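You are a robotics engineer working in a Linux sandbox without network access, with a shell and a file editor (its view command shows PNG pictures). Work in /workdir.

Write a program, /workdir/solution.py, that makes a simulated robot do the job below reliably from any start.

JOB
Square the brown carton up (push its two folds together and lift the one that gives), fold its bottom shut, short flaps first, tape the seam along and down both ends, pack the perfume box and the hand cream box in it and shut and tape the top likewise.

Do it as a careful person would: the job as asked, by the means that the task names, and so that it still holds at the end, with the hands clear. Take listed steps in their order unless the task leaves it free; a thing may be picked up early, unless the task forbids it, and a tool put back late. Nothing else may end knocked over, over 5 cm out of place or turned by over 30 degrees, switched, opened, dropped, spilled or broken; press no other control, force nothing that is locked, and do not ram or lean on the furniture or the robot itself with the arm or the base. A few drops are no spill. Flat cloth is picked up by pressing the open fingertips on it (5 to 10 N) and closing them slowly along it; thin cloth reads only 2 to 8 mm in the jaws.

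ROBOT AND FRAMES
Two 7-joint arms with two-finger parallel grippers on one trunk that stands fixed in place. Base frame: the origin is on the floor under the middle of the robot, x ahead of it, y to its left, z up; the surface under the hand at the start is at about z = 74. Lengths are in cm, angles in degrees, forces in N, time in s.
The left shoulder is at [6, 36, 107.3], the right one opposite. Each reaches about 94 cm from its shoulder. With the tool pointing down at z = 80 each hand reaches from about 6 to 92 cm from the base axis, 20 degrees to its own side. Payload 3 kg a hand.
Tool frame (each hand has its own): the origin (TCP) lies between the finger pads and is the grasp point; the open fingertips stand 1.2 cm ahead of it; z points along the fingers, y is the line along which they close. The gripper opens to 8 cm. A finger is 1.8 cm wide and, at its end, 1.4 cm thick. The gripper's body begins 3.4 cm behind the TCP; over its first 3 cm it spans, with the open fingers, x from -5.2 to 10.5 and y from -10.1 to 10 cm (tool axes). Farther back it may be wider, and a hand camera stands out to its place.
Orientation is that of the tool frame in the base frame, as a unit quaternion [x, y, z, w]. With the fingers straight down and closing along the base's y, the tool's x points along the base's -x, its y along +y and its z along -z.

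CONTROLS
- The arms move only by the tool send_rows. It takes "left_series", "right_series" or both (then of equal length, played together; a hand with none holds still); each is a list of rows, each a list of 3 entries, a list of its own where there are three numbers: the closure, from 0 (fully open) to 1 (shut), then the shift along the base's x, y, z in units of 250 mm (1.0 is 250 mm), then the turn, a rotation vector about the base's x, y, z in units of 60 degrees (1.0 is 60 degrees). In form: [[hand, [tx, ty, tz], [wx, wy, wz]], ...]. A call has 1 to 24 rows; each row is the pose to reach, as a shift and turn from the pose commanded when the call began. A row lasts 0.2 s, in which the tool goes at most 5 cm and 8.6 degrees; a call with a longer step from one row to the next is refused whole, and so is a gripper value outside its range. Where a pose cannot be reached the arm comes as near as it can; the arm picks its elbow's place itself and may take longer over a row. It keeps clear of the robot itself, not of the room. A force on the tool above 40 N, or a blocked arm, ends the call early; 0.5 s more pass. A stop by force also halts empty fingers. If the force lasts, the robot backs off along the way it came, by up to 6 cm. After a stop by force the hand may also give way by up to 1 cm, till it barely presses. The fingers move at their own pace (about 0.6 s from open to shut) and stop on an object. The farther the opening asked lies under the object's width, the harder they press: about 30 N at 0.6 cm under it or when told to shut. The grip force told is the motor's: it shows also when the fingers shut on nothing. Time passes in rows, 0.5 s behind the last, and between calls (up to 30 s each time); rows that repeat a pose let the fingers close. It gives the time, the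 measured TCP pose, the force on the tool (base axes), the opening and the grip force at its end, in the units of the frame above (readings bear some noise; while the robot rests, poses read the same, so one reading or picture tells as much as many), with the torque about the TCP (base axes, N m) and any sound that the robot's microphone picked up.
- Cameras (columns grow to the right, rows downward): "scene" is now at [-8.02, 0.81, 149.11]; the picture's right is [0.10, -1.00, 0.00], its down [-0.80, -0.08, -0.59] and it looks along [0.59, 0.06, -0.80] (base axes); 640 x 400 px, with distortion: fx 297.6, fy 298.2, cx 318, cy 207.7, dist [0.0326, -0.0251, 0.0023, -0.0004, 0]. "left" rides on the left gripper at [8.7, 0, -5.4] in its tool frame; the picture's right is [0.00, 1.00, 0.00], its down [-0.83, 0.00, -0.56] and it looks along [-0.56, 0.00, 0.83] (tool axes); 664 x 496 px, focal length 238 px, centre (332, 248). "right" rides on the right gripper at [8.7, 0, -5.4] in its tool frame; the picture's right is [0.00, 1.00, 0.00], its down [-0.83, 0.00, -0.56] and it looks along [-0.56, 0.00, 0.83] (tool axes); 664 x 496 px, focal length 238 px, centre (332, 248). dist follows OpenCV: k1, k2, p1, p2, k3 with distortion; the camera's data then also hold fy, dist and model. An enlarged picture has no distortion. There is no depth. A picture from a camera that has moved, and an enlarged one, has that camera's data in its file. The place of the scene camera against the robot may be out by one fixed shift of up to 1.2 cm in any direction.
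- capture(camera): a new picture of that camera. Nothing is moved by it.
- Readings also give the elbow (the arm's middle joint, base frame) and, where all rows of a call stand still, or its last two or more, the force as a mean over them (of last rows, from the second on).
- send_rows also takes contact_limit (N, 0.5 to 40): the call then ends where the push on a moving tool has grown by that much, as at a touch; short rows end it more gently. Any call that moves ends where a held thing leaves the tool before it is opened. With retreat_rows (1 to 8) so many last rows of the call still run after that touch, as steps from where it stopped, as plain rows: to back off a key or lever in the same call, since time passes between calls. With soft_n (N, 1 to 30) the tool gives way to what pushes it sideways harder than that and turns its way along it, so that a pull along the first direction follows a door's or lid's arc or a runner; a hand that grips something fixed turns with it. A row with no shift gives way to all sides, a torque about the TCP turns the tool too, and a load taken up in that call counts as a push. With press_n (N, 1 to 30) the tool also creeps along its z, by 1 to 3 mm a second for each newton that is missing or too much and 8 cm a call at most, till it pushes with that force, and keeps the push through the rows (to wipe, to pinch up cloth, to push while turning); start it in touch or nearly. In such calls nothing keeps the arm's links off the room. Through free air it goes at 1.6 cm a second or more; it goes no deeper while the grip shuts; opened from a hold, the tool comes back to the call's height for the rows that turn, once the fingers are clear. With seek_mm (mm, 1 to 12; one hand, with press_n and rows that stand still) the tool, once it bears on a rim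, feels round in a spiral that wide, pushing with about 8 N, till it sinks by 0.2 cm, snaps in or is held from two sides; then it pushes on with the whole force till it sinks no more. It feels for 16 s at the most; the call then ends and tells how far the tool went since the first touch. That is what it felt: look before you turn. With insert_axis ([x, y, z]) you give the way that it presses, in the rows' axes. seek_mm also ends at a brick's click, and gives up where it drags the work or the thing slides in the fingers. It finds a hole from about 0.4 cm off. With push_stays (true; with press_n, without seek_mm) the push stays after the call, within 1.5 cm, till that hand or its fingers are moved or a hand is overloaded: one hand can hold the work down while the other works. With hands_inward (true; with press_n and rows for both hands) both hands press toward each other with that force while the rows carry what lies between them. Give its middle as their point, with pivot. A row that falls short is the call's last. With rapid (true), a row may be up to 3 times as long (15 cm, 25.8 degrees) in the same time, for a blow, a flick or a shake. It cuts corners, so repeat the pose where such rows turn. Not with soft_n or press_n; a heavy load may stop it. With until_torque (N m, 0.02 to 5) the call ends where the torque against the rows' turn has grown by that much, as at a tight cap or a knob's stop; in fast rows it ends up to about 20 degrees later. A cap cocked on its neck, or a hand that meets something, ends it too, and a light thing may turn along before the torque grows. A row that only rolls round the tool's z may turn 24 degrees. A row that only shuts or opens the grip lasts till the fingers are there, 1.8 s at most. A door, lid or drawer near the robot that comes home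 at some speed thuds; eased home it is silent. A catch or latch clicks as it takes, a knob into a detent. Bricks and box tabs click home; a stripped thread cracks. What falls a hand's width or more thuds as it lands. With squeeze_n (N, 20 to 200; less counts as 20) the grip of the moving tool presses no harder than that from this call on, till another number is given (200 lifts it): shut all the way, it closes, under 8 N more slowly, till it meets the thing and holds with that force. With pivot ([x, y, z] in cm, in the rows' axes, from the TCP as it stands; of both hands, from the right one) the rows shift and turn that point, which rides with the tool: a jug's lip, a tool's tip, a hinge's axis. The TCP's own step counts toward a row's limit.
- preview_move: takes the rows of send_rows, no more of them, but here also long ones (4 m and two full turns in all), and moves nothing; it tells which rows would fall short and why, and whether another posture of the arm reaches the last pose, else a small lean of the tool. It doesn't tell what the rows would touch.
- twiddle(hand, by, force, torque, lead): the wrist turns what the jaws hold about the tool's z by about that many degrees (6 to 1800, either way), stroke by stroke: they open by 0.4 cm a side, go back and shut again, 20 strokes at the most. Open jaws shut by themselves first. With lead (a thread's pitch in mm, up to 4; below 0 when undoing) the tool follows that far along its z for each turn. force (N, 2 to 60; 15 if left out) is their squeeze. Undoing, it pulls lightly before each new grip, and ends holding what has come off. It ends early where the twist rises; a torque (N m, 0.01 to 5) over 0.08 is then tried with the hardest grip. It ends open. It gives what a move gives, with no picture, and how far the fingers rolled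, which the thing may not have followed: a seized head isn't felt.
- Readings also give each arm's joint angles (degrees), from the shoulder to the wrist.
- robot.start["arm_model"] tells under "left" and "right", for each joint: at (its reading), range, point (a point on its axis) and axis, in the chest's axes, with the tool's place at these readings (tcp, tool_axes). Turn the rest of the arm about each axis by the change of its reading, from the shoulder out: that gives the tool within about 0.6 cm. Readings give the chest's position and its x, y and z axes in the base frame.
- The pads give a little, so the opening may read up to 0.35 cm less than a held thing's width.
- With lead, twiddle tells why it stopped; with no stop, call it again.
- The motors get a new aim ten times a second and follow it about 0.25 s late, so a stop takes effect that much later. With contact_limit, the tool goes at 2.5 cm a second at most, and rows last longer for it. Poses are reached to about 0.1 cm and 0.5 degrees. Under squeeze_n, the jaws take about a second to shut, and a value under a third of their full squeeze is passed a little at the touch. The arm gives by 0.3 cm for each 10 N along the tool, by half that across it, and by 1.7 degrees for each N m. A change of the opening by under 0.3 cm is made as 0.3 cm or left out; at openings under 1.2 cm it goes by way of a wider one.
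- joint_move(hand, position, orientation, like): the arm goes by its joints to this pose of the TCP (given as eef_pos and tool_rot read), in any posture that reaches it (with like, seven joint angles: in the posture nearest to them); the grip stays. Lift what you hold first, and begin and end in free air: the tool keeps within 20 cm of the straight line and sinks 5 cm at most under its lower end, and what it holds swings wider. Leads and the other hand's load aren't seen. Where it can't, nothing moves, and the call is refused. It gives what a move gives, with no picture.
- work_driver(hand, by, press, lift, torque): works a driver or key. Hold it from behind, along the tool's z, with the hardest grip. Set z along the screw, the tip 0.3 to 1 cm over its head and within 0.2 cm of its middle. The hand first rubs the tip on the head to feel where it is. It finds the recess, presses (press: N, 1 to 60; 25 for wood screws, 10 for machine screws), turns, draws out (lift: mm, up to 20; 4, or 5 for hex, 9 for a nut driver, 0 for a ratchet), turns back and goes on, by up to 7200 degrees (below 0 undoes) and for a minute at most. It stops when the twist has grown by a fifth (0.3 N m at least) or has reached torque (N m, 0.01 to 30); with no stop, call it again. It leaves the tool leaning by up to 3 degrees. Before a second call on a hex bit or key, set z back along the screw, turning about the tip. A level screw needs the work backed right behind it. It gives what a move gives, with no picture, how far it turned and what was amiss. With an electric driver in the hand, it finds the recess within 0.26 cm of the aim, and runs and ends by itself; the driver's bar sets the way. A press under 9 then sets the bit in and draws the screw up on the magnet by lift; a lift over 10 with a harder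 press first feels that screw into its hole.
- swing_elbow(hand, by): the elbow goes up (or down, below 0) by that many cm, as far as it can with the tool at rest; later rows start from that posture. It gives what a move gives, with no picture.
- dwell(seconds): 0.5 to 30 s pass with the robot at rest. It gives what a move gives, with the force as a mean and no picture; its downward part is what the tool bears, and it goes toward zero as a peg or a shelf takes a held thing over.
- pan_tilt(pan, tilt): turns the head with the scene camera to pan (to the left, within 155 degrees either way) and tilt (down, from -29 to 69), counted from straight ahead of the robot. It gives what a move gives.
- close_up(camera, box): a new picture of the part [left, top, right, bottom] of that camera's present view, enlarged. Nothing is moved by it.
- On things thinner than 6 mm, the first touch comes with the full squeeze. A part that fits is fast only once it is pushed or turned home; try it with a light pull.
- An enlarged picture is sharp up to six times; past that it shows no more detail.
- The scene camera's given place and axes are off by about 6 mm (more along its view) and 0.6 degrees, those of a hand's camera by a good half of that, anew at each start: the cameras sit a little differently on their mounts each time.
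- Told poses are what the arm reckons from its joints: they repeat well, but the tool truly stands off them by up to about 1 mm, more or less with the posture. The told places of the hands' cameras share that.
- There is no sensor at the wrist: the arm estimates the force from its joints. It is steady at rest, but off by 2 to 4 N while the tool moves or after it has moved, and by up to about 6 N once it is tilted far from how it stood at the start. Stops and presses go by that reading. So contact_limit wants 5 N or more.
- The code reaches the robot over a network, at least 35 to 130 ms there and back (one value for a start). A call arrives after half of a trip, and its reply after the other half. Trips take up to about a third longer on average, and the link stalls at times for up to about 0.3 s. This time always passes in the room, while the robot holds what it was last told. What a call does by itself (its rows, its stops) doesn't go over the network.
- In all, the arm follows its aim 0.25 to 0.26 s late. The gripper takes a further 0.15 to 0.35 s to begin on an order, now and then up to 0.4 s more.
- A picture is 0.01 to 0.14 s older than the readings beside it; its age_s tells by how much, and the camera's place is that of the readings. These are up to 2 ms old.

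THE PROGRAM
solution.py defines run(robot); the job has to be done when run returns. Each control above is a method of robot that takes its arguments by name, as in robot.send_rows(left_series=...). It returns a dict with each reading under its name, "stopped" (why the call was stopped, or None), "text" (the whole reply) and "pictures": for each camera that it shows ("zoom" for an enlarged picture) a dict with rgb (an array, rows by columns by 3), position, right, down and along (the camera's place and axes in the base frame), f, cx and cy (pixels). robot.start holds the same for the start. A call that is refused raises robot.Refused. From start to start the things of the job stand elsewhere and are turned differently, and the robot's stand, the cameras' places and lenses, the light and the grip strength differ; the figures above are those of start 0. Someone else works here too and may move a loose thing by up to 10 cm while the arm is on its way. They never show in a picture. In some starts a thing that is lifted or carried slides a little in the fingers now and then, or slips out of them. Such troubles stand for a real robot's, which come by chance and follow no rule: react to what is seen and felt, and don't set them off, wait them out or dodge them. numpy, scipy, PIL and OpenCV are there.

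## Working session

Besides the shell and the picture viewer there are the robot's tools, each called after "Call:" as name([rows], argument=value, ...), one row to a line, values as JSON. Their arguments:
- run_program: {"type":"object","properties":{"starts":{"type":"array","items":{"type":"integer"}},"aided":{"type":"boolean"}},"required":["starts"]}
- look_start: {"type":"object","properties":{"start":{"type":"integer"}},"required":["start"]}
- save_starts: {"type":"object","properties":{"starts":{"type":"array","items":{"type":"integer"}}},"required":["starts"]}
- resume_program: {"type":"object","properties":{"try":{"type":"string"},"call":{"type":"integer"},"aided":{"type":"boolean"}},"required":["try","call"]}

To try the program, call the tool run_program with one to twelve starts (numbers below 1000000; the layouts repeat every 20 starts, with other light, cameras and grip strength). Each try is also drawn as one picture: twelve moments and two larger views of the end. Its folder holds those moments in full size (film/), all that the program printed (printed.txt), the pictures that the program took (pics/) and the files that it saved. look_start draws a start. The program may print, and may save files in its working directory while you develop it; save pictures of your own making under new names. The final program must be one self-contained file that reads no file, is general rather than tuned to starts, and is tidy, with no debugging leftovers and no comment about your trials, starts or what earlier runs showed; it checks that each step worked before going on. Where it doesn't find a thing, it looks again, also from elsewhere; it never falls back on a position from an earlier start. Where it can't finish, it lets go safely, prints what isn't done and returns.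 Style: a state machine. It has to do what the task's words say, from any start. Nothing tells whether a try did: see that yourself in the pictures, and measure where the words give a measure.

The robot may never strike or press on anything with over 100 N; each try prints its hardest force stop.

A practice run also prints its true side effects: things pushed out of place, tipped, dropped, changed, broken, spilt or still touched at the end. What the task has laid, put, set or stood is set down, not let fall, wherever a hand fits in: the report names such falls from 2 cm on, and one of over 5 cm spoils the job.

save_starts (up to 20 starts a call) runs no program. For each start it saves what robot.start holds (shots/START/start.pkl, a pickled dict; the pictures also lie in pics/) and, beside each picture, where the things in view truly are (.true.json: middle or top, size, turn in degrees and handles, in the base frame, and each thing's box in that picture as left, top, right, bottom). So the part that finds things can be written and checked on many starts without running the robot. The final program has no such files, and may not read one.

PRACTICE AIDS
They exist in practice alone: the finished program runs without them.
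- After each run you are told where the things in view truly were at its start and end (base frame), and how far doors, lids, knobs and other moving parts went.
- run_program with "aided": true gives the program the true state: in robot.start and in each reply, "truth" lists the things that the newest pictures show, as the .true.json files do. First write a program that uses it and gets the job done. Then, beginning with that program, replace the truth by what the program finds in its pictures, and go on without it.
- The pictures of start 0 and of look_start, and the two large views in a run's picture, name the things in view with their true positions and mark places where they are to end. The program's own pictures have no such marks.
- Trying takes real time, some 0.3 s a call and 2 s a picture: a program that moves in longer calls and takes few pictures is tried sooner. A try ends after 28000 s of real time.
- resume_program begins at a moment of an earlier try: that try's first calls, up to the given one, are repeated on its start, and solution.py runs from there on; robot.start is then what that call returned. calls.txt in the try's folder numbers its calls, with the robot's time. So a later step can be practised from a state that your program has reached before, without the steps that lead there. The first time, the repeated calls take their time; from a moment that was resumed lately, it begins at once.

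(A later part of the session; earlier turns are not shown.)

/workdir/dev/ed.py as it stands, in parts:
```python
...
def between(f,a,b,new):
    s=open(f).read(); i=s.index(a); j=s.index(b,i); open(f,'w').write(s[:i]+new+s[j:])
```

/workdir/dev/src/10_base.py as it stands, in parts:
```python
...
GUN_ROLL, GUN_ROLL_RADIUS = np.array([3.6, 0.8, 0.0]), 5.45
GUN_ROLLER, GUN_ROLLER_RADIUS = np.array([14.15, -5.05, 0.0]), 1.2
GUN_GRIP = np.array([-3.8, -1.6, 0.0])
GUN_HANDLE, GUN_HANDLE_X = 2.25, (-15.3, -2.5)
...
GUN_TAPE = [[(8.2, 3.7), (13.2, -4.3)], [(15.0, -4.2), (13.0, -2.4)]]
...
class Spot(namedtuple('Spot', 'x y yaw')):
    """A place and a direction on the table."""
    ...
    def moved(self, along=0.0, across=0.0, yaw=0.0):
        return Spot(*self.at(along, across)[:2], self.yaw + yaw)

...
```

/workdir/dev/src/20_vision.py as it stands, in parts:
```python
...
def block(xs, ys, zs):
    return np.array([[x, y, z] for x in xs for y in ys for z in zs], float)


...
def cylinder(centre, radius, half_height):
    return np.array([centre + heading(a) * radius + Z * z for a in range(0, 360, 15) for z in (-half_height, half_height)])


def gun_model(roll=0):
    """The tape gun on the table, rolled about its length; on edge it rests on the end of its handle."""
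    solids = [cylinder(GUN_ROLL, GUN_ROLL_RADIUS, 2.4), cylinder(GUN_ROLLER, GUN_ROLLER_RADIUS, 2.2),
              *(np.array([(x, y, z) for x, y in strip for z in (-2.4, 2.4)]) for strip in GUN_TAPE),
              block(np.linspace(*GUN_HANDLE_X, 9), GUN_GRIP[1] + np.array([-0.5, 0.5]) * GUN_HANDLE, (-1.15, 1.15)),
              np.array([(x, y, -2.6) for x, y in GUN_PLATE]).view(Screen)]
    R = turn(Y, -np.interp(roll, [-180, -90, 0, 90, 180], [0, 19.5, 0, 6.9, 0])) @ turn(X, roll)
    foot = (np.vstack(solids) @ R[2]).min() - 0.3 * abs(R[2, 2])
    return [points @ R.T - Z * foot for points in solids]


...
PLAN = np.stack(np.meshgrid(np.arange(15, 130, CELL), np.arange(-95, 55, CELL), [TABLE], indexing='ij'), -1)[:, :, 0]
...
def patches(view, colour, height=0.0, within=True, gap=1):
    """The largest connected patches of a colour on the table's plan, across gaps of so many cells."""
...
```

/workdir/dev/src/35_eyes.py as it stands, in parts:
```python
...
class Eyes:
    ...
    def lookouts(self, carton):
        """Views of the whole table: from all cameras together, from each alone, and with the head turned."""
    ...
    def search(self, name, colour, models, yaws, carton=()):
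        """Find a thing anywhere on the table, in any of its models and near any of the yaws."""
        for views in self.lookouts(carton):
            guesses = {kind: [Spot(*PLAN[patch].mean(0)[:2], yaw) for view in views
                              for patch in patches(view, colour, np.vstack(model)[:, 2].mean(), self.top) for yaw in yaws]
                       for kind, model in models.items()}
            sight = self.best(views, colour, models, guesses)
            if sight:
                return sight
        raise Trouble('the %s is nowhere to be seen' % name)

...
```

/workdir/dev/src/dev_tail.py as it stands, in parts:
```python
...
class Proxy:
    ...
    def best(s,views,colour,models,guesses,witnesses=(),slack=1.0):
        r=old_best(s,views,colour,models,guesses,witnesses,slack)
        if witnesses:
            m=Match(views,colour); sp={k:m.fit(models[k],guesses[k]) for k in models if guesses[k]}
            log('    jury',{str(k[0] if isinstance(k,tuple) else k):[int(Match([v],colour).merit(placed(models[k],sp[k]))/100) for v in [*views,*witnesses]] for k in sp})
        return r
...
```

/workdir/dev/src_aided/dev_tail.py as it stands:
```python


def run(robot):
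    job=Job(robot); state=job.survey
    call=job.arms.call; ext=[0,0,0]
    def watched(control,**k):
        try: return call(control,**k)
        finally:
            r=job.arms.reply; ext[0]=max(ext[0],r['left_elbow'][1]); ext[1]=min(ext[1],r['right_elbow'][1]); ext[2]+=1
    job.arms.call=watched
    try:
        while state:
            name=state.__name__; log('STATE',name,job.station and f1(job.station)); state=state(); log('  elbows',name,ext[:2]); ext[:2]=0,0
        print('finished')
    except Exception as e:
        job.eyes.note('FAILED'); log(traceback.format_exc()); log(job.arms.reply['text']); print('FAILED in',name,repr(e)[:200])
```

```bash
cd /workdir; sed -n 290,560p dev/src/40_job.py; cat dev/src/dev_tail.py
```

```text
        self.arms.both(pose, [(0, 2.5, 13), (0, 2.5)])
        if self.askew:      # a box may lie in the flaps' way: fold less far, and for longer
            self.arms.both(pose, [(angle,) for angle in range(0, 141, 5)], hold=2, contact_limit=15)
        else:
            self.arms.both(pose, [(angle,) for angle in range(0, 161, 5)], hold=2)
        self.arms.call('dwell', seconds=30 if self.askew else 6)
        self.arms.both(pose, [(angle,) for angle in range(120 if self.askew else 160, 55, -10)] + [(60, 1, 4.5)])
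        return self.inspect

    def fold_long_flaps(self):
        """Turn the seam to where the gun can follow it, and crease the long flaps shut."""
        self.swivel_by_flaps(self.taping_spot)
        self.expect(self.carton, long=CREASED)
        self.on_long_flaps([(angle, -0.5 * angle / 90) for angle in range(18, 91, 6)], hold=12)
        self.on_long_flaps([(angle, 0.2) for angle in (80, 65, 50, 35)] + [(30, 3, 7)])
        self.over_long_flaps()
        return self.inspect

    def press_flaps(self, along, lean, approach):
        """The left hand comes down on both long flaps and keeps pressing."""
        pose = holding_pose(self.carton, along, self.top, lean)
        self.arms.closure['left'] = 0.0
        self.arms.move('left', [pose.up(approach + 4).by(-16 * self.carton.across), pose.up(approach)])
        self.arms.move('left', [pose.up(-0.1)], step=0.8)
        self.arms.move('left', [self.arms.aim['left']], hold=8, press_n=18, push_stays=True)

    def release_flaps(self):
        lifted = self.arms.aim['left'].up(5)
        self.arms.move('left', [lifted, lifted.up(3).by(-22 * self.carton.across)], brace=True)

    # ---- the tape gun

    def on_handle(self):
        return abs(self.arms.opening('right') - GUN_HANDLE) < 0.3

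    def grip_handle(self, squeeze):
        self.arms.grip('right', 1.0, squeeze_n=squeeze)
        if not self.on_handle():
            self.arms.grip('right', 0.2)
            raise Trouble('the fingers missed the handle of the tape gun')

    def take_gun(self):
        arms = self.arms
        if not self.carton.near(self.taping_spot.moved(-1.5), 3, 7):
            return self.set_carton
        roll, gun, _ = self.eyes.gun(self.solids)
        if roll or not gun.near(self.gun_home, 3.5, 20):
            return self.fetch_gun
        arms.closure['right'] = 0.2
        arms.move('right', [gun_grip_pose(gun).up(height) for height in (28, 9)])
        gun = self.eyes.from_hands(['right'], 'gun', gun_model(), gun.facing(0, 360))
        self.gun_away, self.roller = True, Roller(arms, self.carton, self.top)
        arms.ease('right', [gun_grip_pose(gun).up(height) for height in (7, 0)])
        self.grip_handle(200)
        arms.move('right', gun_raising(gun), step=2)
        if not self.on_handle():
            raise Trouble('the tape gun has turned in the fingers')
        return self.tape

    def tape(self):
        """Roll the tape up the far wall, along the seam and down the near wall, and cut it."""
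        roller = self.roller
        self.expect(self.carton, long=90)
        roller.go_behind()
        self.press_flaps(7.5, 12, 7)
        roller.check_grip()
        roller.climb_far_wall()
        roller.start_seam()
        self.release_flaps()
        roller.finish_seam()
        self.press_flaps(-6, 0, 5)
        roller.descend_near_wall()
        roller.cut()
        roller.go_aside()
        return self.return_gun

    def return_gun(self):
        self.lay_gun_down()
        self.release_flaps()
        if not self.eyes.from_hands(['right'], 'gun', gun_model(), self.gun_home).near(self.gun_home, 3.5, 20):
            raise Trouble('the tape gun is not back in its place')
        self.gun_away = False
        return self.inspect

    def lay_gun_down(self):
        arms, lowering = self.arms, gun_raising(self.gun_home, self.roller.slide)[::-1]
        arms.move('right', [lowering[0].up(2.5)])
        arms.move('right', [pose.up(1.5) for pose in lowering], step=2, contact_limit=15)
        arms.touch('right', -Z, 2.5, step=0.15)
        arms.grip('right', 0.2)
        arms.move('right', [arms.aim['right'].up(9)])

    def fetch_gun(self):
        """Push a fallen gun over if it stands on edge, else slide it by its roll to its place or to be flipped."""
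        roll, gun, _ = self.eyes.gun(self.solids)
        model, room = gun_model(roll), self.room.round_carton(self.carton, self.stage, 'gun')
        point = np.append(model[0].mean(0)[:2], model[0][:, 2].max())
        goal = Spot(self.gun_home.x - 4, -55, -90) if roll else self.gun_home
        self.gun_away = True
        if roll % 180:
            goals = [gun.moved(0, 9 * side) for side in (np.sign(roll), -np.sign(roll))]
            goal = max(goals, key=lambda goal: min(room.clearance(np.vstack(placed(model, goal))), 1))
            self.slide(*room.stroke([gun.toward(goal, k / 3) for k in range(4)], point), 1.0)
        elif not gun.near(goal, 3.5, 20):
            self.slide(*room.stroke(room.route(model, gun, goal), point), 0.4)
        elif roll:
            return self.flip_gun(gun)
        else:
            self.gun_away = False
            return self.decide()
        return self.inspect

    def flip_gun(self, gun):
        arms, (grip, *way) = self.arms, gun_flipping(gun)
        arms.closure['right'] = 0.2
        arms.move('right', [grip.up(28), grip.up(9)])
        arms.ease('right', [grip])
        self.grip_handle(20)
        with suppress(Trouble):
            arms.move('right', way, step=1.5, hold=1)
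        return self.put_down

    def slide(self, hand, poses, closure):
        """Press the fingertips on a thing and lead it through these poses."""
        arms = self.arms
        arms.closure[hand] = closure
        arms.move(hand, [poses[0].at_height(106), poses[0].up(12)])
        arms.ease(hand, [poses[0].up(2)])
        arms.move(hand, [arms.aim[hand]], hold=14, press_n=7)
        sunk = poses[0].p[2] - arms.aim[hand].p[2]
        if sunk > 2:
            raise Trouble('the %s fingers found nothing to press on' % hand)
        arms.move(hand, [pose.up(-sunk) for pose in poses], step=1.2, hold=1, press_n=7)

    # ---- packing

    def open_top(self):
        """Turn the carton to the left arm and bend its long flaps outward to make room for the hand."""
        self.swivel_by_flaps(self.station)
        self.expect(self.carton, long=SPREAD)
        self.on_long_flaps([(0, 2), (0, 2, 11)])
        self.on_long_flaps([(0, 1.2, 11), (0, 1.2, 5.5)], face=-1)
        self.on_long_flaps([(angle, 0, 5.5) for angle in np.linspace(0, -95, 17)], face=-1, hold=5)
        self.on_long_flaps([(angle, 0.2, 5.5) for angle in np.linspace(-95, -35, 5)] + [(-20, 0, 12)], face=-1)
        return self.inspect

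    @property
    def next_box(self):
        """The next box to pack, its spot across the middle of the carton, and the height of what it will lie on."""
        floor = CARD + sum(GOODS[name][2] for name in self.packed)
        return list(GOODS)[len(self.packed)], self.carton.moved(yaw=-270), floor

    def pack(self):
        """Lay the next box across the middle of the carton, where the short flaps sweep past it."""
        arms, name = self.arms, self.next_box[0]
        box = self.eyes.box(name, self.solids).facing(75)
        room = self.room.round_carton(self.carton, self.stage, name, *self.packed)
        if room.clearance(box.at()[None]) > 0 > room.clearance(gripping_points(name, box)):
            return self.clear_box(room, name, box)
        arms.swing('left', box_pose(name, box).at_height(101), [8.0, 12.0, 8.0, 115.0, -5.0, 55.0, box.yaw - 165])
        arms.move('left', [box_pose(name, box).up(9)])
        self.box_home = box_pose(name, self.eyes.from_hands(['left'], name, box_model(name), box))
        self.lift_box(name, self.box_home)
        self.carry_box(box_pose(*self.next_box))
        return self.check_box

    def clear_box(self, room, name, box):
        """Slide a box that has fallen beside the tray to where the hand can grip it."""
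        around = np.arange(-18, 19, 3)
        xs = [x for x in box.x + around if room.edge + 11 < x < 75]
        goal = room.roomiest(gripping_points(name, Spot(0, 0, box.yaw)), box, xs, box.y + around, 4)
        model = box_model(name, 0)
        self.slide(*room.stroke(room.route(model, box, Spot(*goal, box.yaw)), GOODS[name] * Z), 1.0)
        return self.inspect

    def lift_box(self, name, pose):
        arms, (_, width, height) = self.arms, GOODS[name]
        opened = arms.closure['left'] = 1 - (width + 2.4) / 8
        arms.ease('left', [pose.up(6), pose])
        arms.grip('left', 1.0, squeeze_n=20)
        if not height - 0.5 < arms.opening('left') < width + 0.5:
            arms.grip('left', opened)
            raise Trouble('the fingers missed the ' + name)
        self.box_is = 'lifted'
        arms.move('left', [pose.up(2.4)], step=1)

    def carry_box(self, goal):
        arms = self.arms
        arms.move('left', [arms.aim['left'].at_height(99), goal.at_height(99)])
        arms.sync()
        arms.move('left', [goal.at_height(96), goal.up(2.4)], step=1.5)
        self.release_box(goal)

    def release_box(self, goal):
        arms = self.arms
        arms.touch('left', -Z, arms.aim['left'].p[2] - TABLE - 2, step=0.12)
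        if arms.holds('left'):
            self.box_is = 'set down'
        arms.grip('left', 1 - (arms.opening('left') + 2.4) / 8)
        arms.move('left', [goal.at_height(97)], step=2)

    def check_box(self):
        """Look into the carton. A box that has fallen in is set down anew if the hand fits round it."""
        name, place, floor = self.next_box
        goal, model = box_pose(name, place, floor), box_model(name, floor)
        self.arms.move('left', [goal.at_height(97)])
        view = self.eyes.take('left')
        inside = placed([block(np.arange(-10, 11), np.arange(-6, 7), [3.5])], self.carton)[0]
        if view.share(name, inside) < 0.03:
            self.box_is = 'outside'
            return self.inspect
        box = self.eyes.near([view], name, model, place)
        if not (box and box.near(place, 2, 15)):
            self.askew = True
        elif self.box_is == 'lifted':
            self.box_is = 'fallen in'
            self.lift_box(name, goal)
            self.release_box(goal)
            return self.check_box
        self.packed, self.box_is = self.packed + [name], 'outside'
        self.done.add('pack the ' + name)
        return self.inspect

    # ---- when a step fails

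    def let_go(self):
        """Draw the empty hands back, and put whatever is held where it came from."""
        arms = self.arms
        arms.sync()
        empty = [hand for hand in HANDS if not arms.holds(hand)]
        with suppress(Trouble):
            arms.play({hand: [arms.aim[hand].by(-4 * arms.aim[hand].R[:, 2])] for hand in empty}, step=1)
        if arms.holds('right'):
            if arms.aim['left'].p[1] < 15:
                self.release_flaps()
            if arms.aim['right'].p[1] > self.gun_home.y + 10:
                height = self.top + 26 + self.roller.slide
                arms.move('right', [arms.aim['right'].at_height(height)], step=1.5)
                arms.move('right', [gun_raising(self.gun_home)[-1].at_height(height)])
            self.lay_gun_down()
        if arms.holds('left'):
            self.carry_box(self.box_home)
        arms.park()

    def recover(self):
        self.let_go()
        return self.inspect if self.room else self.survey

    def put_down(self):
        """Set down right under the hand what could not be brought back."""
        for hand in filter(self.arms.holds, HANDS):
            with suppress(Trouble):
                self.arms.touch(hand, -Z, 40, step=0.2)
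            self.arms.grip(hand, 0.2)
        return self.recover

    def give_up(self):
        for attempt in (self.let_go, self.put_down, self.arms.park):
            with suppress(Trouble):
                attempt()
        return self.report

    def report(self):
        missing = [part for part in self.PARTS if part not in self.done] + ['put the tape gun back'] * self.gun_away
        print('Not done: ' + ', '.join(missing) if missing else 'The carton is packed and taped.')


def run(robot):
    Job(robot).run()


import pickle, traceback, time, os
LOG=open('log.txt','w',buffering=1)
def log(*a): LOG.write(' '.join(map(str,a))+'\n')
def f1(v): return '['+' '.join('%.1f'%x for x in v)+']' if v is not None else 'None'
def true_carton(T,stance):
    P=lambda n:T.get('brown carton'+n)
    if stance=='flat':
        t=P('') or P(' inside')
        if t is None: return None
        c=np.array(t['centre']) if 'centre' in t else np.array(t['top'])+4.3*heading(t['yaw']+90)
        return Spot(c[0],c[1],t['yaw']).moved(7.5)
    pairs=[(P(' left wall'),P(' right wall'),0),(P(''),P(' back wall'),90)]
    if stance=='lying' and P(''): return Spot(*P('')['centre'][:2],P('')['yaw'])
    if stance=='on end': pairs=pairs[1:]
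    for a,b,o in pairs:
        if a and b:
            a,b=np.array(a['centre']),np.array(b['centre']); return Spot(*((a+b)/2)[:2],yaw_of(b-a)+o)
class Proxy:
    def __init__(s,robot): s.r=robot; s.n=0; s.start=robot.start; s.Refused=robot.Refused; s.T={}; s.A={}; s.last=robot.start; s.ext=[0,0]; s.npic=0; s.state=''
    def __getattr__(s,k):
        def f(**a):
            s.n+=1; r=getattr(s.r,k)(**a)
            if 'left_elbow' in r: s.last=r; s.ext=[max(s.ext[0],r['left_elbow'][1]),min(s.ext[1],r['right_elbow'][1])]
            if k in('capture','close_up'):
                s.T={t['name']:t for t in r.get('truth',[])}; s.A=s.T if k=='close_up' else {**s.A,**s.T}
                for c,p in r['pictures'].items():
                    s.npic+=1; p=dict(p); p['png']=cv2.imencode('.png',p.pop('rgb'))[1]; pickle.dump(dict(pic=p,truth=s.T,call=s.n),open('%03d_%s_%s.pkl'%(s.n,s.state,c),'wb'))
            h=[l for l in r['text'].split('\n') if 'heard' in l and ('thud' in l or 'snap' in l or 'rip' not in l)]
            if h or (r.get('stopped') and 'as much as' not in r['stopped']): log('   #%d'%s.n,k,h,r.get('stopped'))
            return r
        return f
def note(a,tag):
    log('   %s'%tag,' | '.join('%s %s e%s F%s w%.2f g%.0f J%s'%(h[0],f1(a.pose(h).p),f1(a.pose(h).p-a.aim[h].p),f1(a.reply[h+'_wrist_force']),a.opening(h),a.reply[h+'_gripper_force'],[round(x) for x in a.reply[h+'_joint angles']]) for h in HANDS).replace(', ',','))
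def spy(owner,name,show):
    old=getattr(owner,name) if not isinstance(owner,dict) else owner[name]
    def new(*a,**k):
        t=time.process_time(); r=old(*a,**k); log('   ',name,show(r,*a,**k),'(%.1fs)'%(time.process_time()-t)); return r
    owner.__setitem__(name,new) if isinstance(owner,dict) else setattr(owner,name,new)
NAMES={'gun':'red tape gun'}
def truth_of(px,name,stance='flat',like=None):
    if name=='carton': t=true_carton(px.T,stance)
    else: t=px.T.get(NAMES.get(name,name)); t=t and Spot(*t['centre'][:2],t['yaw'])
    if not t or like is None: return ''
    t=t.facing(like.yaw); d=like.at()-t.at(); return 'err(al %.2f ac %.2f yaw %.1f)'%(d@like.along,d@like.across,like.yaw-t.yaw)
def angles(px): return ' '.join(sorted(''.join(w[0] if w!='back' else 'K' for w in n.split()[2:])+'=%.0f'%t['now'] for n,t in px.T.items() if 'now' in t and abs(t['now'])>1.5))
RESUME=None
def run(robot):
    px=Proxy(robot); job=Job(px); state=job.survey; G=globals()
    spy(Eyes,'from_hands',lambda r,s,h,n,m,g:'%s %s guess %s %s'%(n,f1(r),f1(g),truth_of(px,n,like=r)))
    spy(Eyes,'survey',lambda r,s:'edge %.1f leaflet %s goods %s gun %s flat %s shift %s %s'%(r[0],f1(r[1]),[f1(v) for v in r[2].values()],f1(r[3]),f1(r[4]),f1(s.shift),truth_of(px,'carton',like=r[4])))
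    spy(Eyes,'carton',lambda r,s,e:'%s %s planned %s %s %s'%(tuple(r.kind),f1(r.spot),f1(e[r.kind]),truth_of(px,'carton',r.kind.stance,r.spot),angles(px)))
    old_best=Eyes.best
    def best(s,views,colour,models,guesses,witnesses=(),slack=1.0):
        r=old_best(s,views,colour,models,guesses,witnesses,slack)
        if witnesses:
            m=Match(views,colour); sp={k:m.fit(models[k],guesses[k]) for k in models if guesses[k]}
            log('    jury',{str(k[0] if isinstance(k,tuple) else k):[int(Match([v],colour).merit(placed(models[k],sp[k]))/100) for v in [*views,*witnesses]] for k in sp})
        return r
    Eyes.best=best
    old_acc=Match.accepts
    def accepts(s,solids,slack):
        f=s.faults(solids); r=old_acc(s,solids,slack)
        if max(f[0]/.5,f[1]/.14/slack,f[2]/.4/slack)>.7: log('    MARGIN #%d'%px.n,r,'%.2f %.2f %.2f slack %.1f'%(*f,slack))
        return r
    Match.accepts=accepts
    spy(Eyes,'gun',lambda r,s,*a:'%s %s TRUE %s'%(r.kind,f1(r.spot),(lambda t:t and '%s yaw %s tilt %s h %s'%(t['centre'],t['yaw'],t['tilt'],t['handles']))(px.A.get('red tape gun'))))
    spy(Room,'route',lambda r,*a:'%d: '%len(r)+' '.join('%.0f,%.0f,%.0f'%tuple(x) for x in r[::3]+r[-1:])); spy(Room,'stroke',lambda r,*a:'%s %d cam %.0f..%.0f lean %.0f'%(r[0],len(r[1]),yaw_of(r[1][0].R[:,0]),yaw_of(r[1][-1].R[:,0]),-math.degrees(math.asin(r[1][0].R[2,0]))))
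    spy(Eyes,'box',lambda r,s,n,*a:'%s %s'%(f1(r),truth_of(px,n,like=r)))
    spy(Eyes,'calibrate',lambda r,s,*a:'%s %s'%(r,f1(s.shift)))
    spy(G,'wall_angle',lambda r,*a:'%.0f %s'%(r[0],f1(r[1]))); spy(G,'short_flap_angles',lambda r,*a:f1(r)); spy(View,'share',lambda r,*a:'%.2f'%r)
    spy(Roller,'roll',lambda r,s,*w,**k:'%s lag %.2f dz %.2f F%s w%.2f g%.0f slide %.2f %s'%(f1(w[-1]),s.lag(),(s.arms.pose('right').p-s.arms.aim['right'].p)[2],f1(s.arms.reply['right_wrist_force']),s.arms.opening('right'),s.arms.reply['right_gripper_force'],s.slide,s.arms.reply['text'].count('rip,')+s.arms.reply['text'].count(': rip')))
    spy(Arms,'touch',lambda r,s,h,*a,**k:'%s %s z %.2f w%.2f'%(r,h,s.pose(h).p[2],s.opening(h)))
    if RESUME:
        d=pickle.load(open(RESUME,'rb')); px.n=d.pop('n'); state=getattr(job,d.pop('state')); job.arms.closure=d.pop('closure'); e=d.pop('eyes')
        job.eyes.tints,job.eyes.shift,job.eyes.top=e[:3]; job.eyes.overview=View.__new__(View); job.eyes.overview.__dict__.update(e[3])
        edge,ob=d.pop('room'); ob=ob if isinstance(ob,dict) else {'tray':ob[:1],'perfume box':ob[1:2],'hand cream box':ob[2:3],'gun':ob[3:6],'leaflet':ob[6:]}; job.room=Room(edge,{k:[Obstacle(Spot(*o[0]),*o[1:]) for o in v] for k,v in ob.items()})
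        job.station,job.carton,job.gun_home=(Spot(*d[k]) for k in('station','carton','gun_home')); job.stage=Stage(*d['stage']); job.expected={Stage(*k):Spot(*v) for k,v in d['expected'].items()}
        job.gun_away,job.packed,job.done=d['gun_away'],list(d['packed']),d['done']; job.box_is,job.askew=d.get('box',('outside',False)); job.roller=Roller(job.arms,job.carton,job.top) if job.stage.stance in MIDDLE_HEIGHT else None
        if 'prepare' in G: state=prepare(job,state) or state
    try:
        while state:
            px.state=state.__name__; log('STATE #%d t=%.0f'%(px.n,px.last['time']),px.state,'elbows %.0f %.0f'%tuple(px.ext)); px.ext=[0,0]
            if job.room and px.state!='check_tape':
                o=job.eyes.overview.__dict__
                pickle.dump(dict(n=px.n,state=px.state,closure=job.arms.closure,eyes=(job.eyes.tints,job.eyes.shift,job.eyes.top,{k:o[k] for k in('position','axes','focal','centre')}),room=(job.room.edge,{k:[(tuple(o[0]),)+tuple(o[1:]) for o in v] for k,v in job.room.things.items()}),station=tuple(job.station),carton=tuple(job.carton),gun_home=tuple(job.gun_home),stage=tuple(job.stage),expected={tuple(k):tuple(v) for k,v in job.expected.items()},gun_away=job.gun_away,packed=job.packed,box=(job.box_is,job.askew),done=job.done),open('S%d_%s.st'%(px.n,px.state),'wb'))
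            state=job.step(state)
            if state==job.recover:
                note(job.arms,'TROUBLE'); log(job.arms.reply['text'][:400])
                if G.get('STOP'): break
    except Exception as e:
        log(traceback.format_exc()); print('CRASH in',px.state,repr(e)[:300])
```

```bash
cd /workdir; cat dev/gun_one.py dev/gun_all.py dev/mk.sh dev/build.sh dev/ed.py dev/sum.sh dev/lg.sh; ls dev; nproc
```

```text
exec(open('/workdir/dev/show3.py').read().split("if sys.argv[0].endswith('show3")[0])
rd='/workdir/runs/'+sys.argv[1]; n=int(sys.argv[2]); G=lambda k,c:load(glob.glob(rd+'/%03d_*_%s.pkl'%(k,c))[0])
D=dict(scene=G(n+1,'zoom'),left=G(n+2,'left'),right=G(n+3,'right')); d=pickle.load(open(glob.glob(rd+'/S%d_*.st'%n)[0],'rb')); e=Eyes(Fake()); e.tints,e.shift,e.top=d['eyes'][:3]
e.take=lambda c,points=None:View(D[c]['pic'],e.tints[c],e.shift if c=='scene' else 0)
T={}; [T.update(x['truth']) for x in D.values()]; t=T['red tape gun']; g=Spot(*t['centre'][:2],t['yaw'])
views=next(e.lookouts(placed(carton_model(*d['stage']),Spot(*d['carton'])))); m=Match(views,'gun'); ims=[]; fits=[]
for roll in map(int,sys.argv[3:]):
    s=m.fit(gun_model(roll),[g,g.moved(-1,-2,-6)]); S=placed(gun_model(roll),s); fits.append(S); print(roll,np.round(s,1),[int(Match([v],'gun').merit(S)) for v in views],np.round(m.faults(S),2))
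for v,x in zip(views,D.values()):
    px=v.pixels(np.vstack(fits[0]))[0]; a,b=np.int32(px.min(0)-25).clip(0),np.int32(px.max(0)+25)
    k=np.zeros_like(x['pic']['rgb']); k[v.mask('gun')]=(255,160,0); k[v.mask('wood')]=(90,90,90); k[v.hidden]=(0,0,160)
    for im in(x['pic']['rgb'].copy(),k):
        im=im[a[1]:b[1],a[0]:b[0]]
        if im.size==0: continue
        im=cv2.resize(im,(400,300),interpolation=cv2.INTER_CUBIC)
        for S,c in zip(fits,[(0,255,0),(255,0,255),(0,255,255)]): cv2.drawContours(im,cv2.findContours(cv2.resize(v.silhouette(S)[a[1]:b[1],a[0]:b[0]],(400,300)),1,1)[0],-1,c,1)
        ims.append(im)
sheet(ims,len(ims) if len(ims)<5 else 3,400)
exec(open('/workdir/dev/show3.py').read().split("if sys.argv[0].endswith('show3")[0])
from multiprocessing import Pool
import re
def job(a):
    rd,f=a; n=int(os.path.basename(f).split('_')[0]); G=lambda k,c:glob.glob(rd+'/%03d_*_%s.pkl'%(k,c))
    if not(G(n-1,'zoom') and G(n+1,'right')): return
    e,_=eyes_of(rd if glob.glob(rd+'/*survey*') else '/workdir/runs/074_start'+rd.split('start')[1]); D=dict(scene=load(G(n-1,'zoom')[0]),left=load(f),right=load(G(n+1,'right')[0]))
    T={}; [T.update(d['truth']) for d in D.values()]; t=T.get('red tape gun')
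    st=[s for s in glob.glob(rd+'/S%d_*.st'%(n-2))]; 
    if not t or not st: return
    d=pickle.load(open(st[0],'rb')); e.tints,e.shift,e.top=d['eyes'][:3]
    e.take=lambda c,points=None:View(D[c]['pic'],e.tints[c],e.shift if c=='scene' else 0); e.robot.pan_tilt=lambda **k:0
    try: s=e.gun(placed(carton_model(*d['stage']),Spot(*d['carton'])))
    except Trouble: return '%s %d NONE %s'%(rd[-11:],n,t['centre'])
    err=np.linalg.norm(s.spot.at()[:2]-t['centre'][:2]); dy=wrap(s.spot.yaw-t['yaw'])
    if s.kind or t['tilt']>3 or err>.9 or abs(dy)>3: return '%s %d roll %d tilt %s z %.1f err %.1f %.0f'%(rd[-11:],n,s.kind,t['tilt'],t['centre'][2],err,dy)
    return 'ok'
A=[(rd,f) for rd in sorted(glob.glob('/workdir/runs/07[679]_start*')+glob.glob('/workdir/runs/08*_start*')) for f in sorted(glob.glob(rd+'/*fetch_gun_left.pkl')) if len(sys.argv)<2 or sys.argv[1] in rd]
with Pool(4) as p: R=[r for r in p.map(job,A) if r]
print('ok',R.count('ok')); print('\n'.join(r for r in R if r!='ok'))
#!/bin/bash
# mk.sh RUN_start STATEFILE LAB "python settings"
{ echo "RESUME='/workdir/runs/$1/$2.st'"; echo "$4"; [ -n "$3" ] && cat /workdir/dev/$3.py; } > /workdir/dev/x.py; bash /workdir/dev/build.sh /workdir/dev/x.py
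# build.sh [final | EXTRA_FILE]
cd /workdir/dev/src; F="10_base.py 20_vision.py 30_poses.py 35_eyes.py 38_roller.py 40_job.py"
if [ "$1" = final ]; then cat $F > /workdir/solution.py; else cat $F dev_tail.py $1 > /workdir/solution.py; fi; python3 -m py_compile /workdir/solution.py
B,V,P,E,R,J,T=['/workdir/dev/src/%s.py'%n for n in ('10_base','20_vision','30_poses','35_eyes','38_roller','40_job','dev_tail')]
def sub(f,a,b,n=1):
    s=open(f).read(); assert a in s,(f,a); open(f,'w').write(s.replace(a,b,n))
def between(f,a,b,new):
    s=open(f).read(); i=s.index(a); j=s.index(b,i); open(f,'w').write(s[:i]+new+s[j:])
#!/bin/bash
# sum.sh RUN : one short block per start
for d in /workdir/runs/$1_start*; do
python3 - $d <<'PY'
import sys,re,os
d=sys.argv[1]; L=open(d+'/log.txt').read().split('\n')
st=[l.split()[3] for l in L if l.startswith('STATE')]
ab=''.join({'place_flat':'p','square':'Q','stand_up':'U','fold_short_flaps':'s','fold_long_flaps':'l','take_gun':'g','tape':'T','return_gun':'r','turn_onto_end':'e','turn_onto_bottom':'b','open_top':'o','pack':'P','recover':'!','fetch_gun':'F','give_up':'X','report':'.','check_tape':'c','put_down':'V','set_carton':'C','check_box':'k'}.get(s,'') for s in st)
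g=[re.search(r' g(\d+)',l).group(1) for l in L if l.startswith('    roll')]
errs=[tuple(map(float,m.groups())) for l in L if l.startswith('    carton') for m in [re.search(r'err\(al (\S+) ac (\S+) yaw (\S+)\)',l)] if m]
print(os.path.basename(d),ab,'grip',g[:1],'shares',' '.join(l.split()[1] for l in L if l.startswith('    share')),'maxerr',[max(abs(e[i]) for e in errs) for i in range(3)] if errs else '', 'elbow',max(int(l.split()[-2]) for l in L if l.startswith('STATE')))
for l in L:
    if ('stopped' in l or 'thud' in l) and l.startswith('   #') or 'Traceback' in l: print('    ',l[:170])
PY
done
#!/bin/bash
# lg.sh RUN START [grep -E pattern] ; default: everything but roller lines
f=/workdir/runs/$1_start$2/log.txt
if [ -n "$3" ]; then grep -E "$3" $f | cut -c1-${4:-220}; else grep -v "^    roll" $f | cut -c1-220; fi
a.png
b.png
build.sh
build_truth.sh
coll.py
data.py
dl.sh
drop_lab.py
ed.py
exp.sh
exp2.sh
grip_room.py
gun_all.py
gun_one.py
gun_test.py
kin.py
last.sh
layouts.py
lg.sh
lib0.py
m0.png
m1.png
margins.py
mk.sh
mont.py
plate_lab.py
rect.py
show3.py
slip_lab.py
src
src_074
src_aided
steps.py
sum.sh
survey.py
t1.py
t2.py
t3.py
t4.py
tails.py
tape_lab.py
tape_room.py
tapekin.py
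tapekin2.py
tapekin3.py
tp.sh
v.py
x.py
2
```

```bash
cd /workdir; cat > /tmp/e.py <<'EOF'
exec(open('/workdir/dev/ed.py').read())
between(V,"    solids = [cylinder(GUN_ROLL,","              np.array([(x, y, -2.6)",
"""    solids = [cylinder(GUN_ROLL, GUN_ROLL_RADIUS, 2.4),
              block(np.linspace(*GUN_HANDLE_X, 9), GUN_GRIP[1] + np.array([-0.5, 0.5]) * GUN_HANDLE, (-1.15, 1.15)),
              cylinder(GUN_ROLLER, GUN_ROLLER_RADIUS, 2.2),
              *(np.array([(x, y, z) for x, y in strip for z in (-2.4, 2.4)]) for strip in GUN_TAPE),
""")
between(E,"        for views in self.lookouts(carton):\n            guesses","            if sight:",
"""        def guesses(views, model):
            \"\"\"One of the model's two main parts may be all that shows as a patch.\"\"\"
            height = np.vstack(model)[:, 2].mean()
            middles = [PLAN[patch].mean(0) for view in views for patch in patches(view, colour, height, self.top)]
            return [Spot(*middle[:2], yaw).moved(*-part.mean(0)[:2])
                    for middle in middles for yaw in yaws for part in model[:2]]
        for views in self.lookouts(carton):
            sight = self.best(views, colour, models, {kind: guesses(views, model) for kind, model in models.items()})
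""")
EOF
python3 /tmp/e.py; bash dev/build.sh; head -20 dev/show3.py; time python3 dev/gun_all.py
```

```text
exec(open('/workdir/dev/gun_test.py').read().split("if __name__")[0])
def triple(rd,state,k):
    fs=sorted(glob.glob(rd+'/*%s*.pkl'%state),key=lambda f:int(os.path.basename(f).split('_')[0])); L=[i for i,f in enumerate(fs) if f.endswith('left.pkl')][k]
    return {f.split('_')[-1][:-4].replace('zoom','scene'):load(f) for f in fs[L-1:L+2]}
if sys.argv[0].endswith('show3.py'):
    D=triple('/workdir/runs/'+sys.argv[1],sys.argv[2],int(sys.argv[3])); s=D['scene']['pic']['rgb']
    sheet([s[80:320,190:510]]+[D[h]['pic']['rgb'] for h in HANDS],3,480)
    for d in D.values(): print(d['call'],{n:(t['centre'],t['yaw'],t.get('tilt'),t.get('handles')) for n,t in d['truth'].items() if 'carton' not in n and 'tray' not in n})
ok 17
/080_start4 258 roll -90 tilt 90 z 78.9 err 0.2 1
/080_start4 270 roll -90 tilt 90 z 78.9 err 0.2 2
/080_start4 326 roll 180 tilt 176 z 76.7 err 0.3 0
/080_start4 341 roll 180 tilt 176 z 76.7 err 0.4 0
/080_start4 356 roll 180 tilt 176 z 76.7 err 0.2 1
081_start19 102 roll -90 tilt 90 z 78.9 err 0.6 1
081_start19 113 roll -90 tilt 90 z 78.9 err 0.7 2
/082_start4 341 roll 180 tilt 176 z 76.7 err 0.3 0
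/082_start4 353 roll 180 tilt 176 z 76.7 err 0.2 3
/082_start4 368 roll 180 tilt 176 z 76.7 err 0.2 3
/082_start4 383 roll 180 tilt 176 z 76.7 err 0.2 3
real	2m53.732s
user	4m25.992s
sys	0m1.554s
```

```bash
cd /workdir; cat dev/drop_lab.py; bash dev/mk.sh 082_start4 S347_inspect drop_lab "LAB_DROPS=0; MAXFAIL=2"
```

```text
import random
LAB_DROPS=globals().get('LAB_DROPS',6)
def prepare(job,state):
    rnd=random.Random(globals().get('SEED',1)); a=job.arms; count=[0]
    job.VISITS=dict.fromkeys(['inspect','recover','take_gun','tape','fetch_gun','set_carton','put_down'],200)
    def tape():
        if count[0]>=LAB_DROPS: return None
        count[0]+=1; job.expect(job.carton,long=90); r=job.roller; c=job.carton; start=a.aim['right']
        b=lambda al,k:r.pose(r.FAR-al,85-job.top,100).by(k*c.across); cut=r.pose(r.NEAR+2.5,-5.5,125); p=cut.by(12*c.across)
        kind=rnd.choice(globals().get('KINDS',['raise','raise','way','way','back'])); u=rnd.random()
        ways={'raise':gun_raising(job.gun_home)[::-1][:12],'way':[start,b(-1.5,15),b(0,12.5),b(1.6,10.5),b(2.5,0)],'back':[start,start.up(2.5),p.by(4*(c.across-c.along)),p,cut]}[kind]
        k=u*(len(ways)-1); a.move('right',ways[1:int(k)+1]+[Leg('right',ways[int(k)],ways[int(k)+1]).pose(k%1)])
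        log('DROP',count[0],kind,'%.2f'%u,f1(a.aim['right'].p)); a.closure['right']=0.0
        with suppress(Trouble): a.move('right',[a.aim['right']],hold=3)
        raise Trouble('lab drop')
    tape.__name__='tape'; job.tape=tape
    def step(state,old=job.step):
        r=old(state)
        if r==job.recover and 'lab drop' not in LAST[0]:
            FAILS[0]+=1; log('  WHY',LAST[0])
            if FAILS[0]>globals().get('MAXFAIL',4): return None
        return r
    job.step=step
LAST=['']; FAILS=[0]
def print(*a): LAST[0]=' '.join(map(str,a))
_gun=Eyes.gun
def gun_zoomed(s,*a):
    r=_gun(s,*a)
    if r.kind: s.take('scene',np.vstack(placed(gun_model(r.kind),r.spot))[::9])
    return r
Eyes.gun=gun_zoomed
```

Call:
resume_program(try="082_start4", call=347)

```text
start 4: the program ran to its end; ended at 879 s after 47 calls; force stops 0; side effects: parcel gun is still touched; picture: runs/083_start4/film.png
truly, at the start (base frame, cm): brown carton middle [58.4, -10.5, 74.2], turned 43.0 degrees; perfume box middle [55.7, 18.7, 76.4], turned -45.0 degrees; brown carton inside top [61.3, -13.6, 81.8], turned 43.0 degrees; hand cream box middle [63.8, 27.5, 76.2], turned -40.0 degrees; brown carton left bottom flap middle [61.4, -18.9, 74.8], turned to 0.0 degrees (shut 90.0, open 0.0); brown carton left wall middle [55.8, -12.9, 74.8], turned to 2.0 degrees (shut 90.0, open 0.0); brown carton front bottom flap middle [64.3, -16.8, 74.2], turned to 0.0 degrees (shut 90.0, open 0.0); wooden tray middle [59.8, 23.1, 74.6], turned 47.0 degrees; red tape gun middle [60.7, -45.3, 76.9], turned -4.0 degrees; brown carton left top flap middle [50.2, -6.8, 74.8], turned to 0.0 degrees (shut 90.0, open 0.0); brown carton front top flap middle [52.5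, -4.2, 74.2], turned to 0.0 degrees (shut 90.0, open 0.0); brown carton back top flap middle [63.5, 6.0, 75.1], turned to 0.0 degrees (shut 90.0, open 0.0); brown carton back bottom flap middle [75.3, -6.7, 75.1], turned to 0.0 degrees (shut 90.0, open 0.0); brown carton back wall middle [69.4, -0.3, 75.1], turned to 178.0 degrees (shut 90.0, open 0.0)
truly, at the end (base frame, cm): brown carton middle [51.3, -3.3, 86.4], turned -156.0 degrees; perfume box middle [55.7, 18.7, 76.4], turned -45.0 degrees; brown carton inside top [54.5, -10.3, 90.6], turned -156.0 degrees; hand cream box middle [63.8, 27.5, 76.2], turned -40.0 degrees; red tape gun middle [59.5, -48.1, 92.9], turned -90.0 degrees; brown carton back wall middle [57.0, -17.6, 86.4], turned to 92.6 degrees (shut 90.0, open 0.0); brown carton back bottom flap middle [55.9, -14.9, 93.7], turned to 49.0 degrees (shut 90.0, open 0.0); brown carton back top flap middle [57.0, -17.5, 77.8], turned to 1.1 degrees (shut 90.0, open 0.0); brown carton right bottom flap middle [47.5, -13.6, 90.6], turned to 93.4 degrees (shut 90.0, open 0.0); brown carton front bottom flap middle [52.5, -5.9, 93.7], turned to 49.7 degrees (shut 90.0, open 0.0); brown carton right wall middle [44.0, -15.0, 86.4], turned to 87.4 degrees (shut 90.0, open 0.0); wooden tray middle [59.8, 23.1, 74.6], turned 47.0 degrees; brown carton right top flap middle [44.0, -15.0, 78.2], turned to -0.0 degrees (shut 90.0, open 0.0); brown carton left bottom flap middle [60.9, -7.3, 90.6], turned to 92.7 degrees (shut 90.0, open 0.0); brown carton left wall middle [64.4, -5.9, 86.4], turned to 87.4 degrees (shut 90.0, open 0.0); brown carton front top flap middle [51.3, -3.3, 77.8], turned to 0.4 degrees (shut 90.0, open 0.0)
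truly, parts that move: brown carton left bottom flap turns from 90 (shut) to 0 (open) degrees: 0 at the start, 0 to 92.7 on the way, 92.7 at the end; brown carton left wall turns from 90 (shut) to 0 (open) degrees: 2 at the start, 2 to 87.4 on the way, 87.4 at the end; brown carton front bottom flap turns from 90 (shut) to 0 (open) degrees: 0 at the start, 0 to 49.7 on the way, 49.7 at the end; brown carton left top flap turns from 90 (shut) to 0 (open) degrees: 0 at the start, 0 to 1.4 on the way, 1.4 at the end; brown carton front top flap turns from 90 (shut) to 0 (open) degrees: 0 at the start, 0 to 0.4 on the way, 0.4 at the end; brown carton back top flap turns from 90 (shut) to 0 (open) degrees: 0 at the start, 0 to 1.1 on the way, 1.1 at the end; brown carton back bottom flap turns from 90 (shut) to 0 (open) degrees: 0 at the start, 0 to 49 on the way, 49 at the end; brown carton back wall turns from 90 (shut) to 0 (open) degrees: 178 at the start, 92.6 to 178 on the way, 92.6 at the end
```

```bash
cd /workdir; bash dev/lg.sh 083 4
```

```text
STATE #347 t=757 inspect elbows 0 0
    carton ('bottom up', 92, 50) [54.3 -10.2 203.5] planned [54.3 -10.2 205.0]   (0.3s)
STATE #351 t=763 fetch_gun elbows 32 -37
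    gun 180 [56.0 -54.6 285.5] TRUE None (10.0s)
STATE #361 t=799 put_down elbows 32 -45
    touch True right z 76.32 w2.18 (0.0s)
  WHY 
   TROUBLE l [45.0 25.9 110.0] e[0.0 0.0 0.0] F[0.1 1.0 2.0] w7.99 g0 J[-7,-35,21,148,12,55,5] | r [62.2 -71.0 76.3] e[0.0 -0.0 -0.0] F[1.1 0.1 -1.5] w6.40 g0 J[-10,49,-23,98,28,39,-154]
time: 804.5
left_eef_pos: [45.02, 25.94, 110.01]
left_tool_rot: [0.001, 0.996, 0.0, 0.088]
left_wrist_force: [0.1, 1.0, 2.0]
left_mean force: [0.12, 0.92, 1.99]
left_ft_torque: [-0.09, -0.13, -0.05]
left_grip_width: 7.99
left_gripper_force: 0.0
left_joint angles: [-7.4, -34.8, 21.0, 148.3, 12.0, 55.2, 4.9]
left_elbow: [-5.21, 31.61, 137.7]
right_eef_pos: [62.22, -70.95, 76.29]
right_tool_rot: [0.7
STATE #364 t=804 recover elbows 32 -44
STATE #368 t=813 inspect elbows 32 -44
    carton ('bottom up', 92, 50) [54.3 -10.2 203.5] planned [54.3 -10.2 205.0]   (0.2s)
STATE #372 t=815 fetch_gun elbows 32 -32
    gun 0 [56.6 -57.1 105.0] TRUE None (8.6s)
    route 8: 57,-57,105 61,-48,57 61,-45,12 61,-45,-3 (0.9s)
    stroke right 8 cam -130..122 lean -0 (0.6s)
STATE #379 t=842 inspect elbows 32 -42
    carton ('bottom up', 92, 50) [54.3 -10.2 203.5] planned [54.3 -10.2 205.0]   (0.2s)
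STATE #383 t=848 fetch_gun elbows 32 -37
    gun 0 [61.5 -45.5 6.0] TRUE None (7.9s)
STATE #386 t=848 take_gun elbows 0 0
    gun 0 [61.5 -45.6 6.2] TRUE None (8.1s)
    from_hands gun [61.5 -45.6 6.5] guess [61.5 -45.6 6.2]  (0.2s)
STATE #394 t=879 tape elbows 32 -50
```

View /workdir/runs/083_start4/film.png

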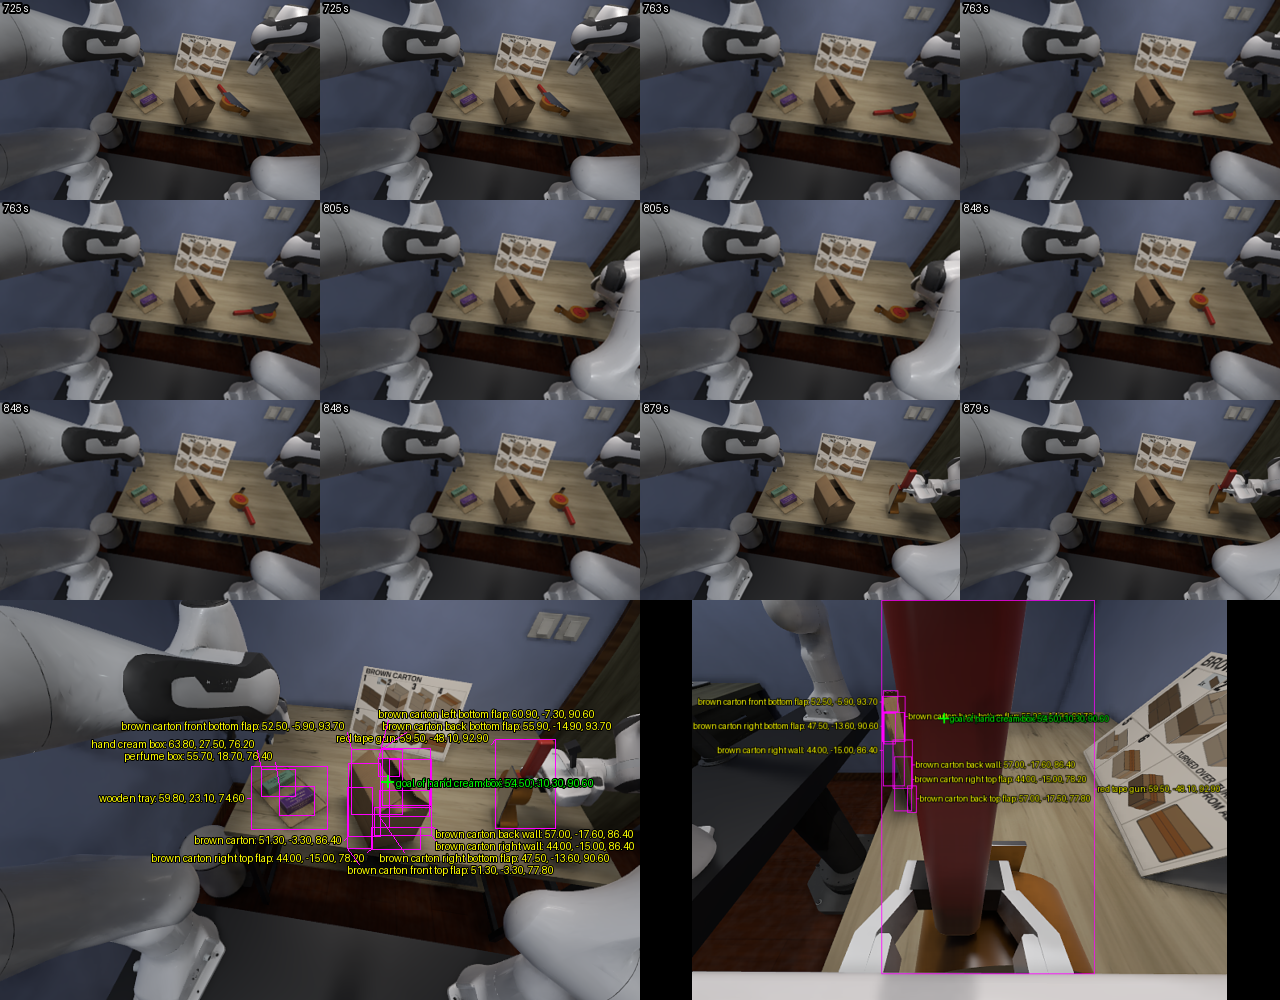

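```bash
cd /workdir; cp -r dev/src dev/src_083; bash dev/build.sh
```

```text
(no output)
```

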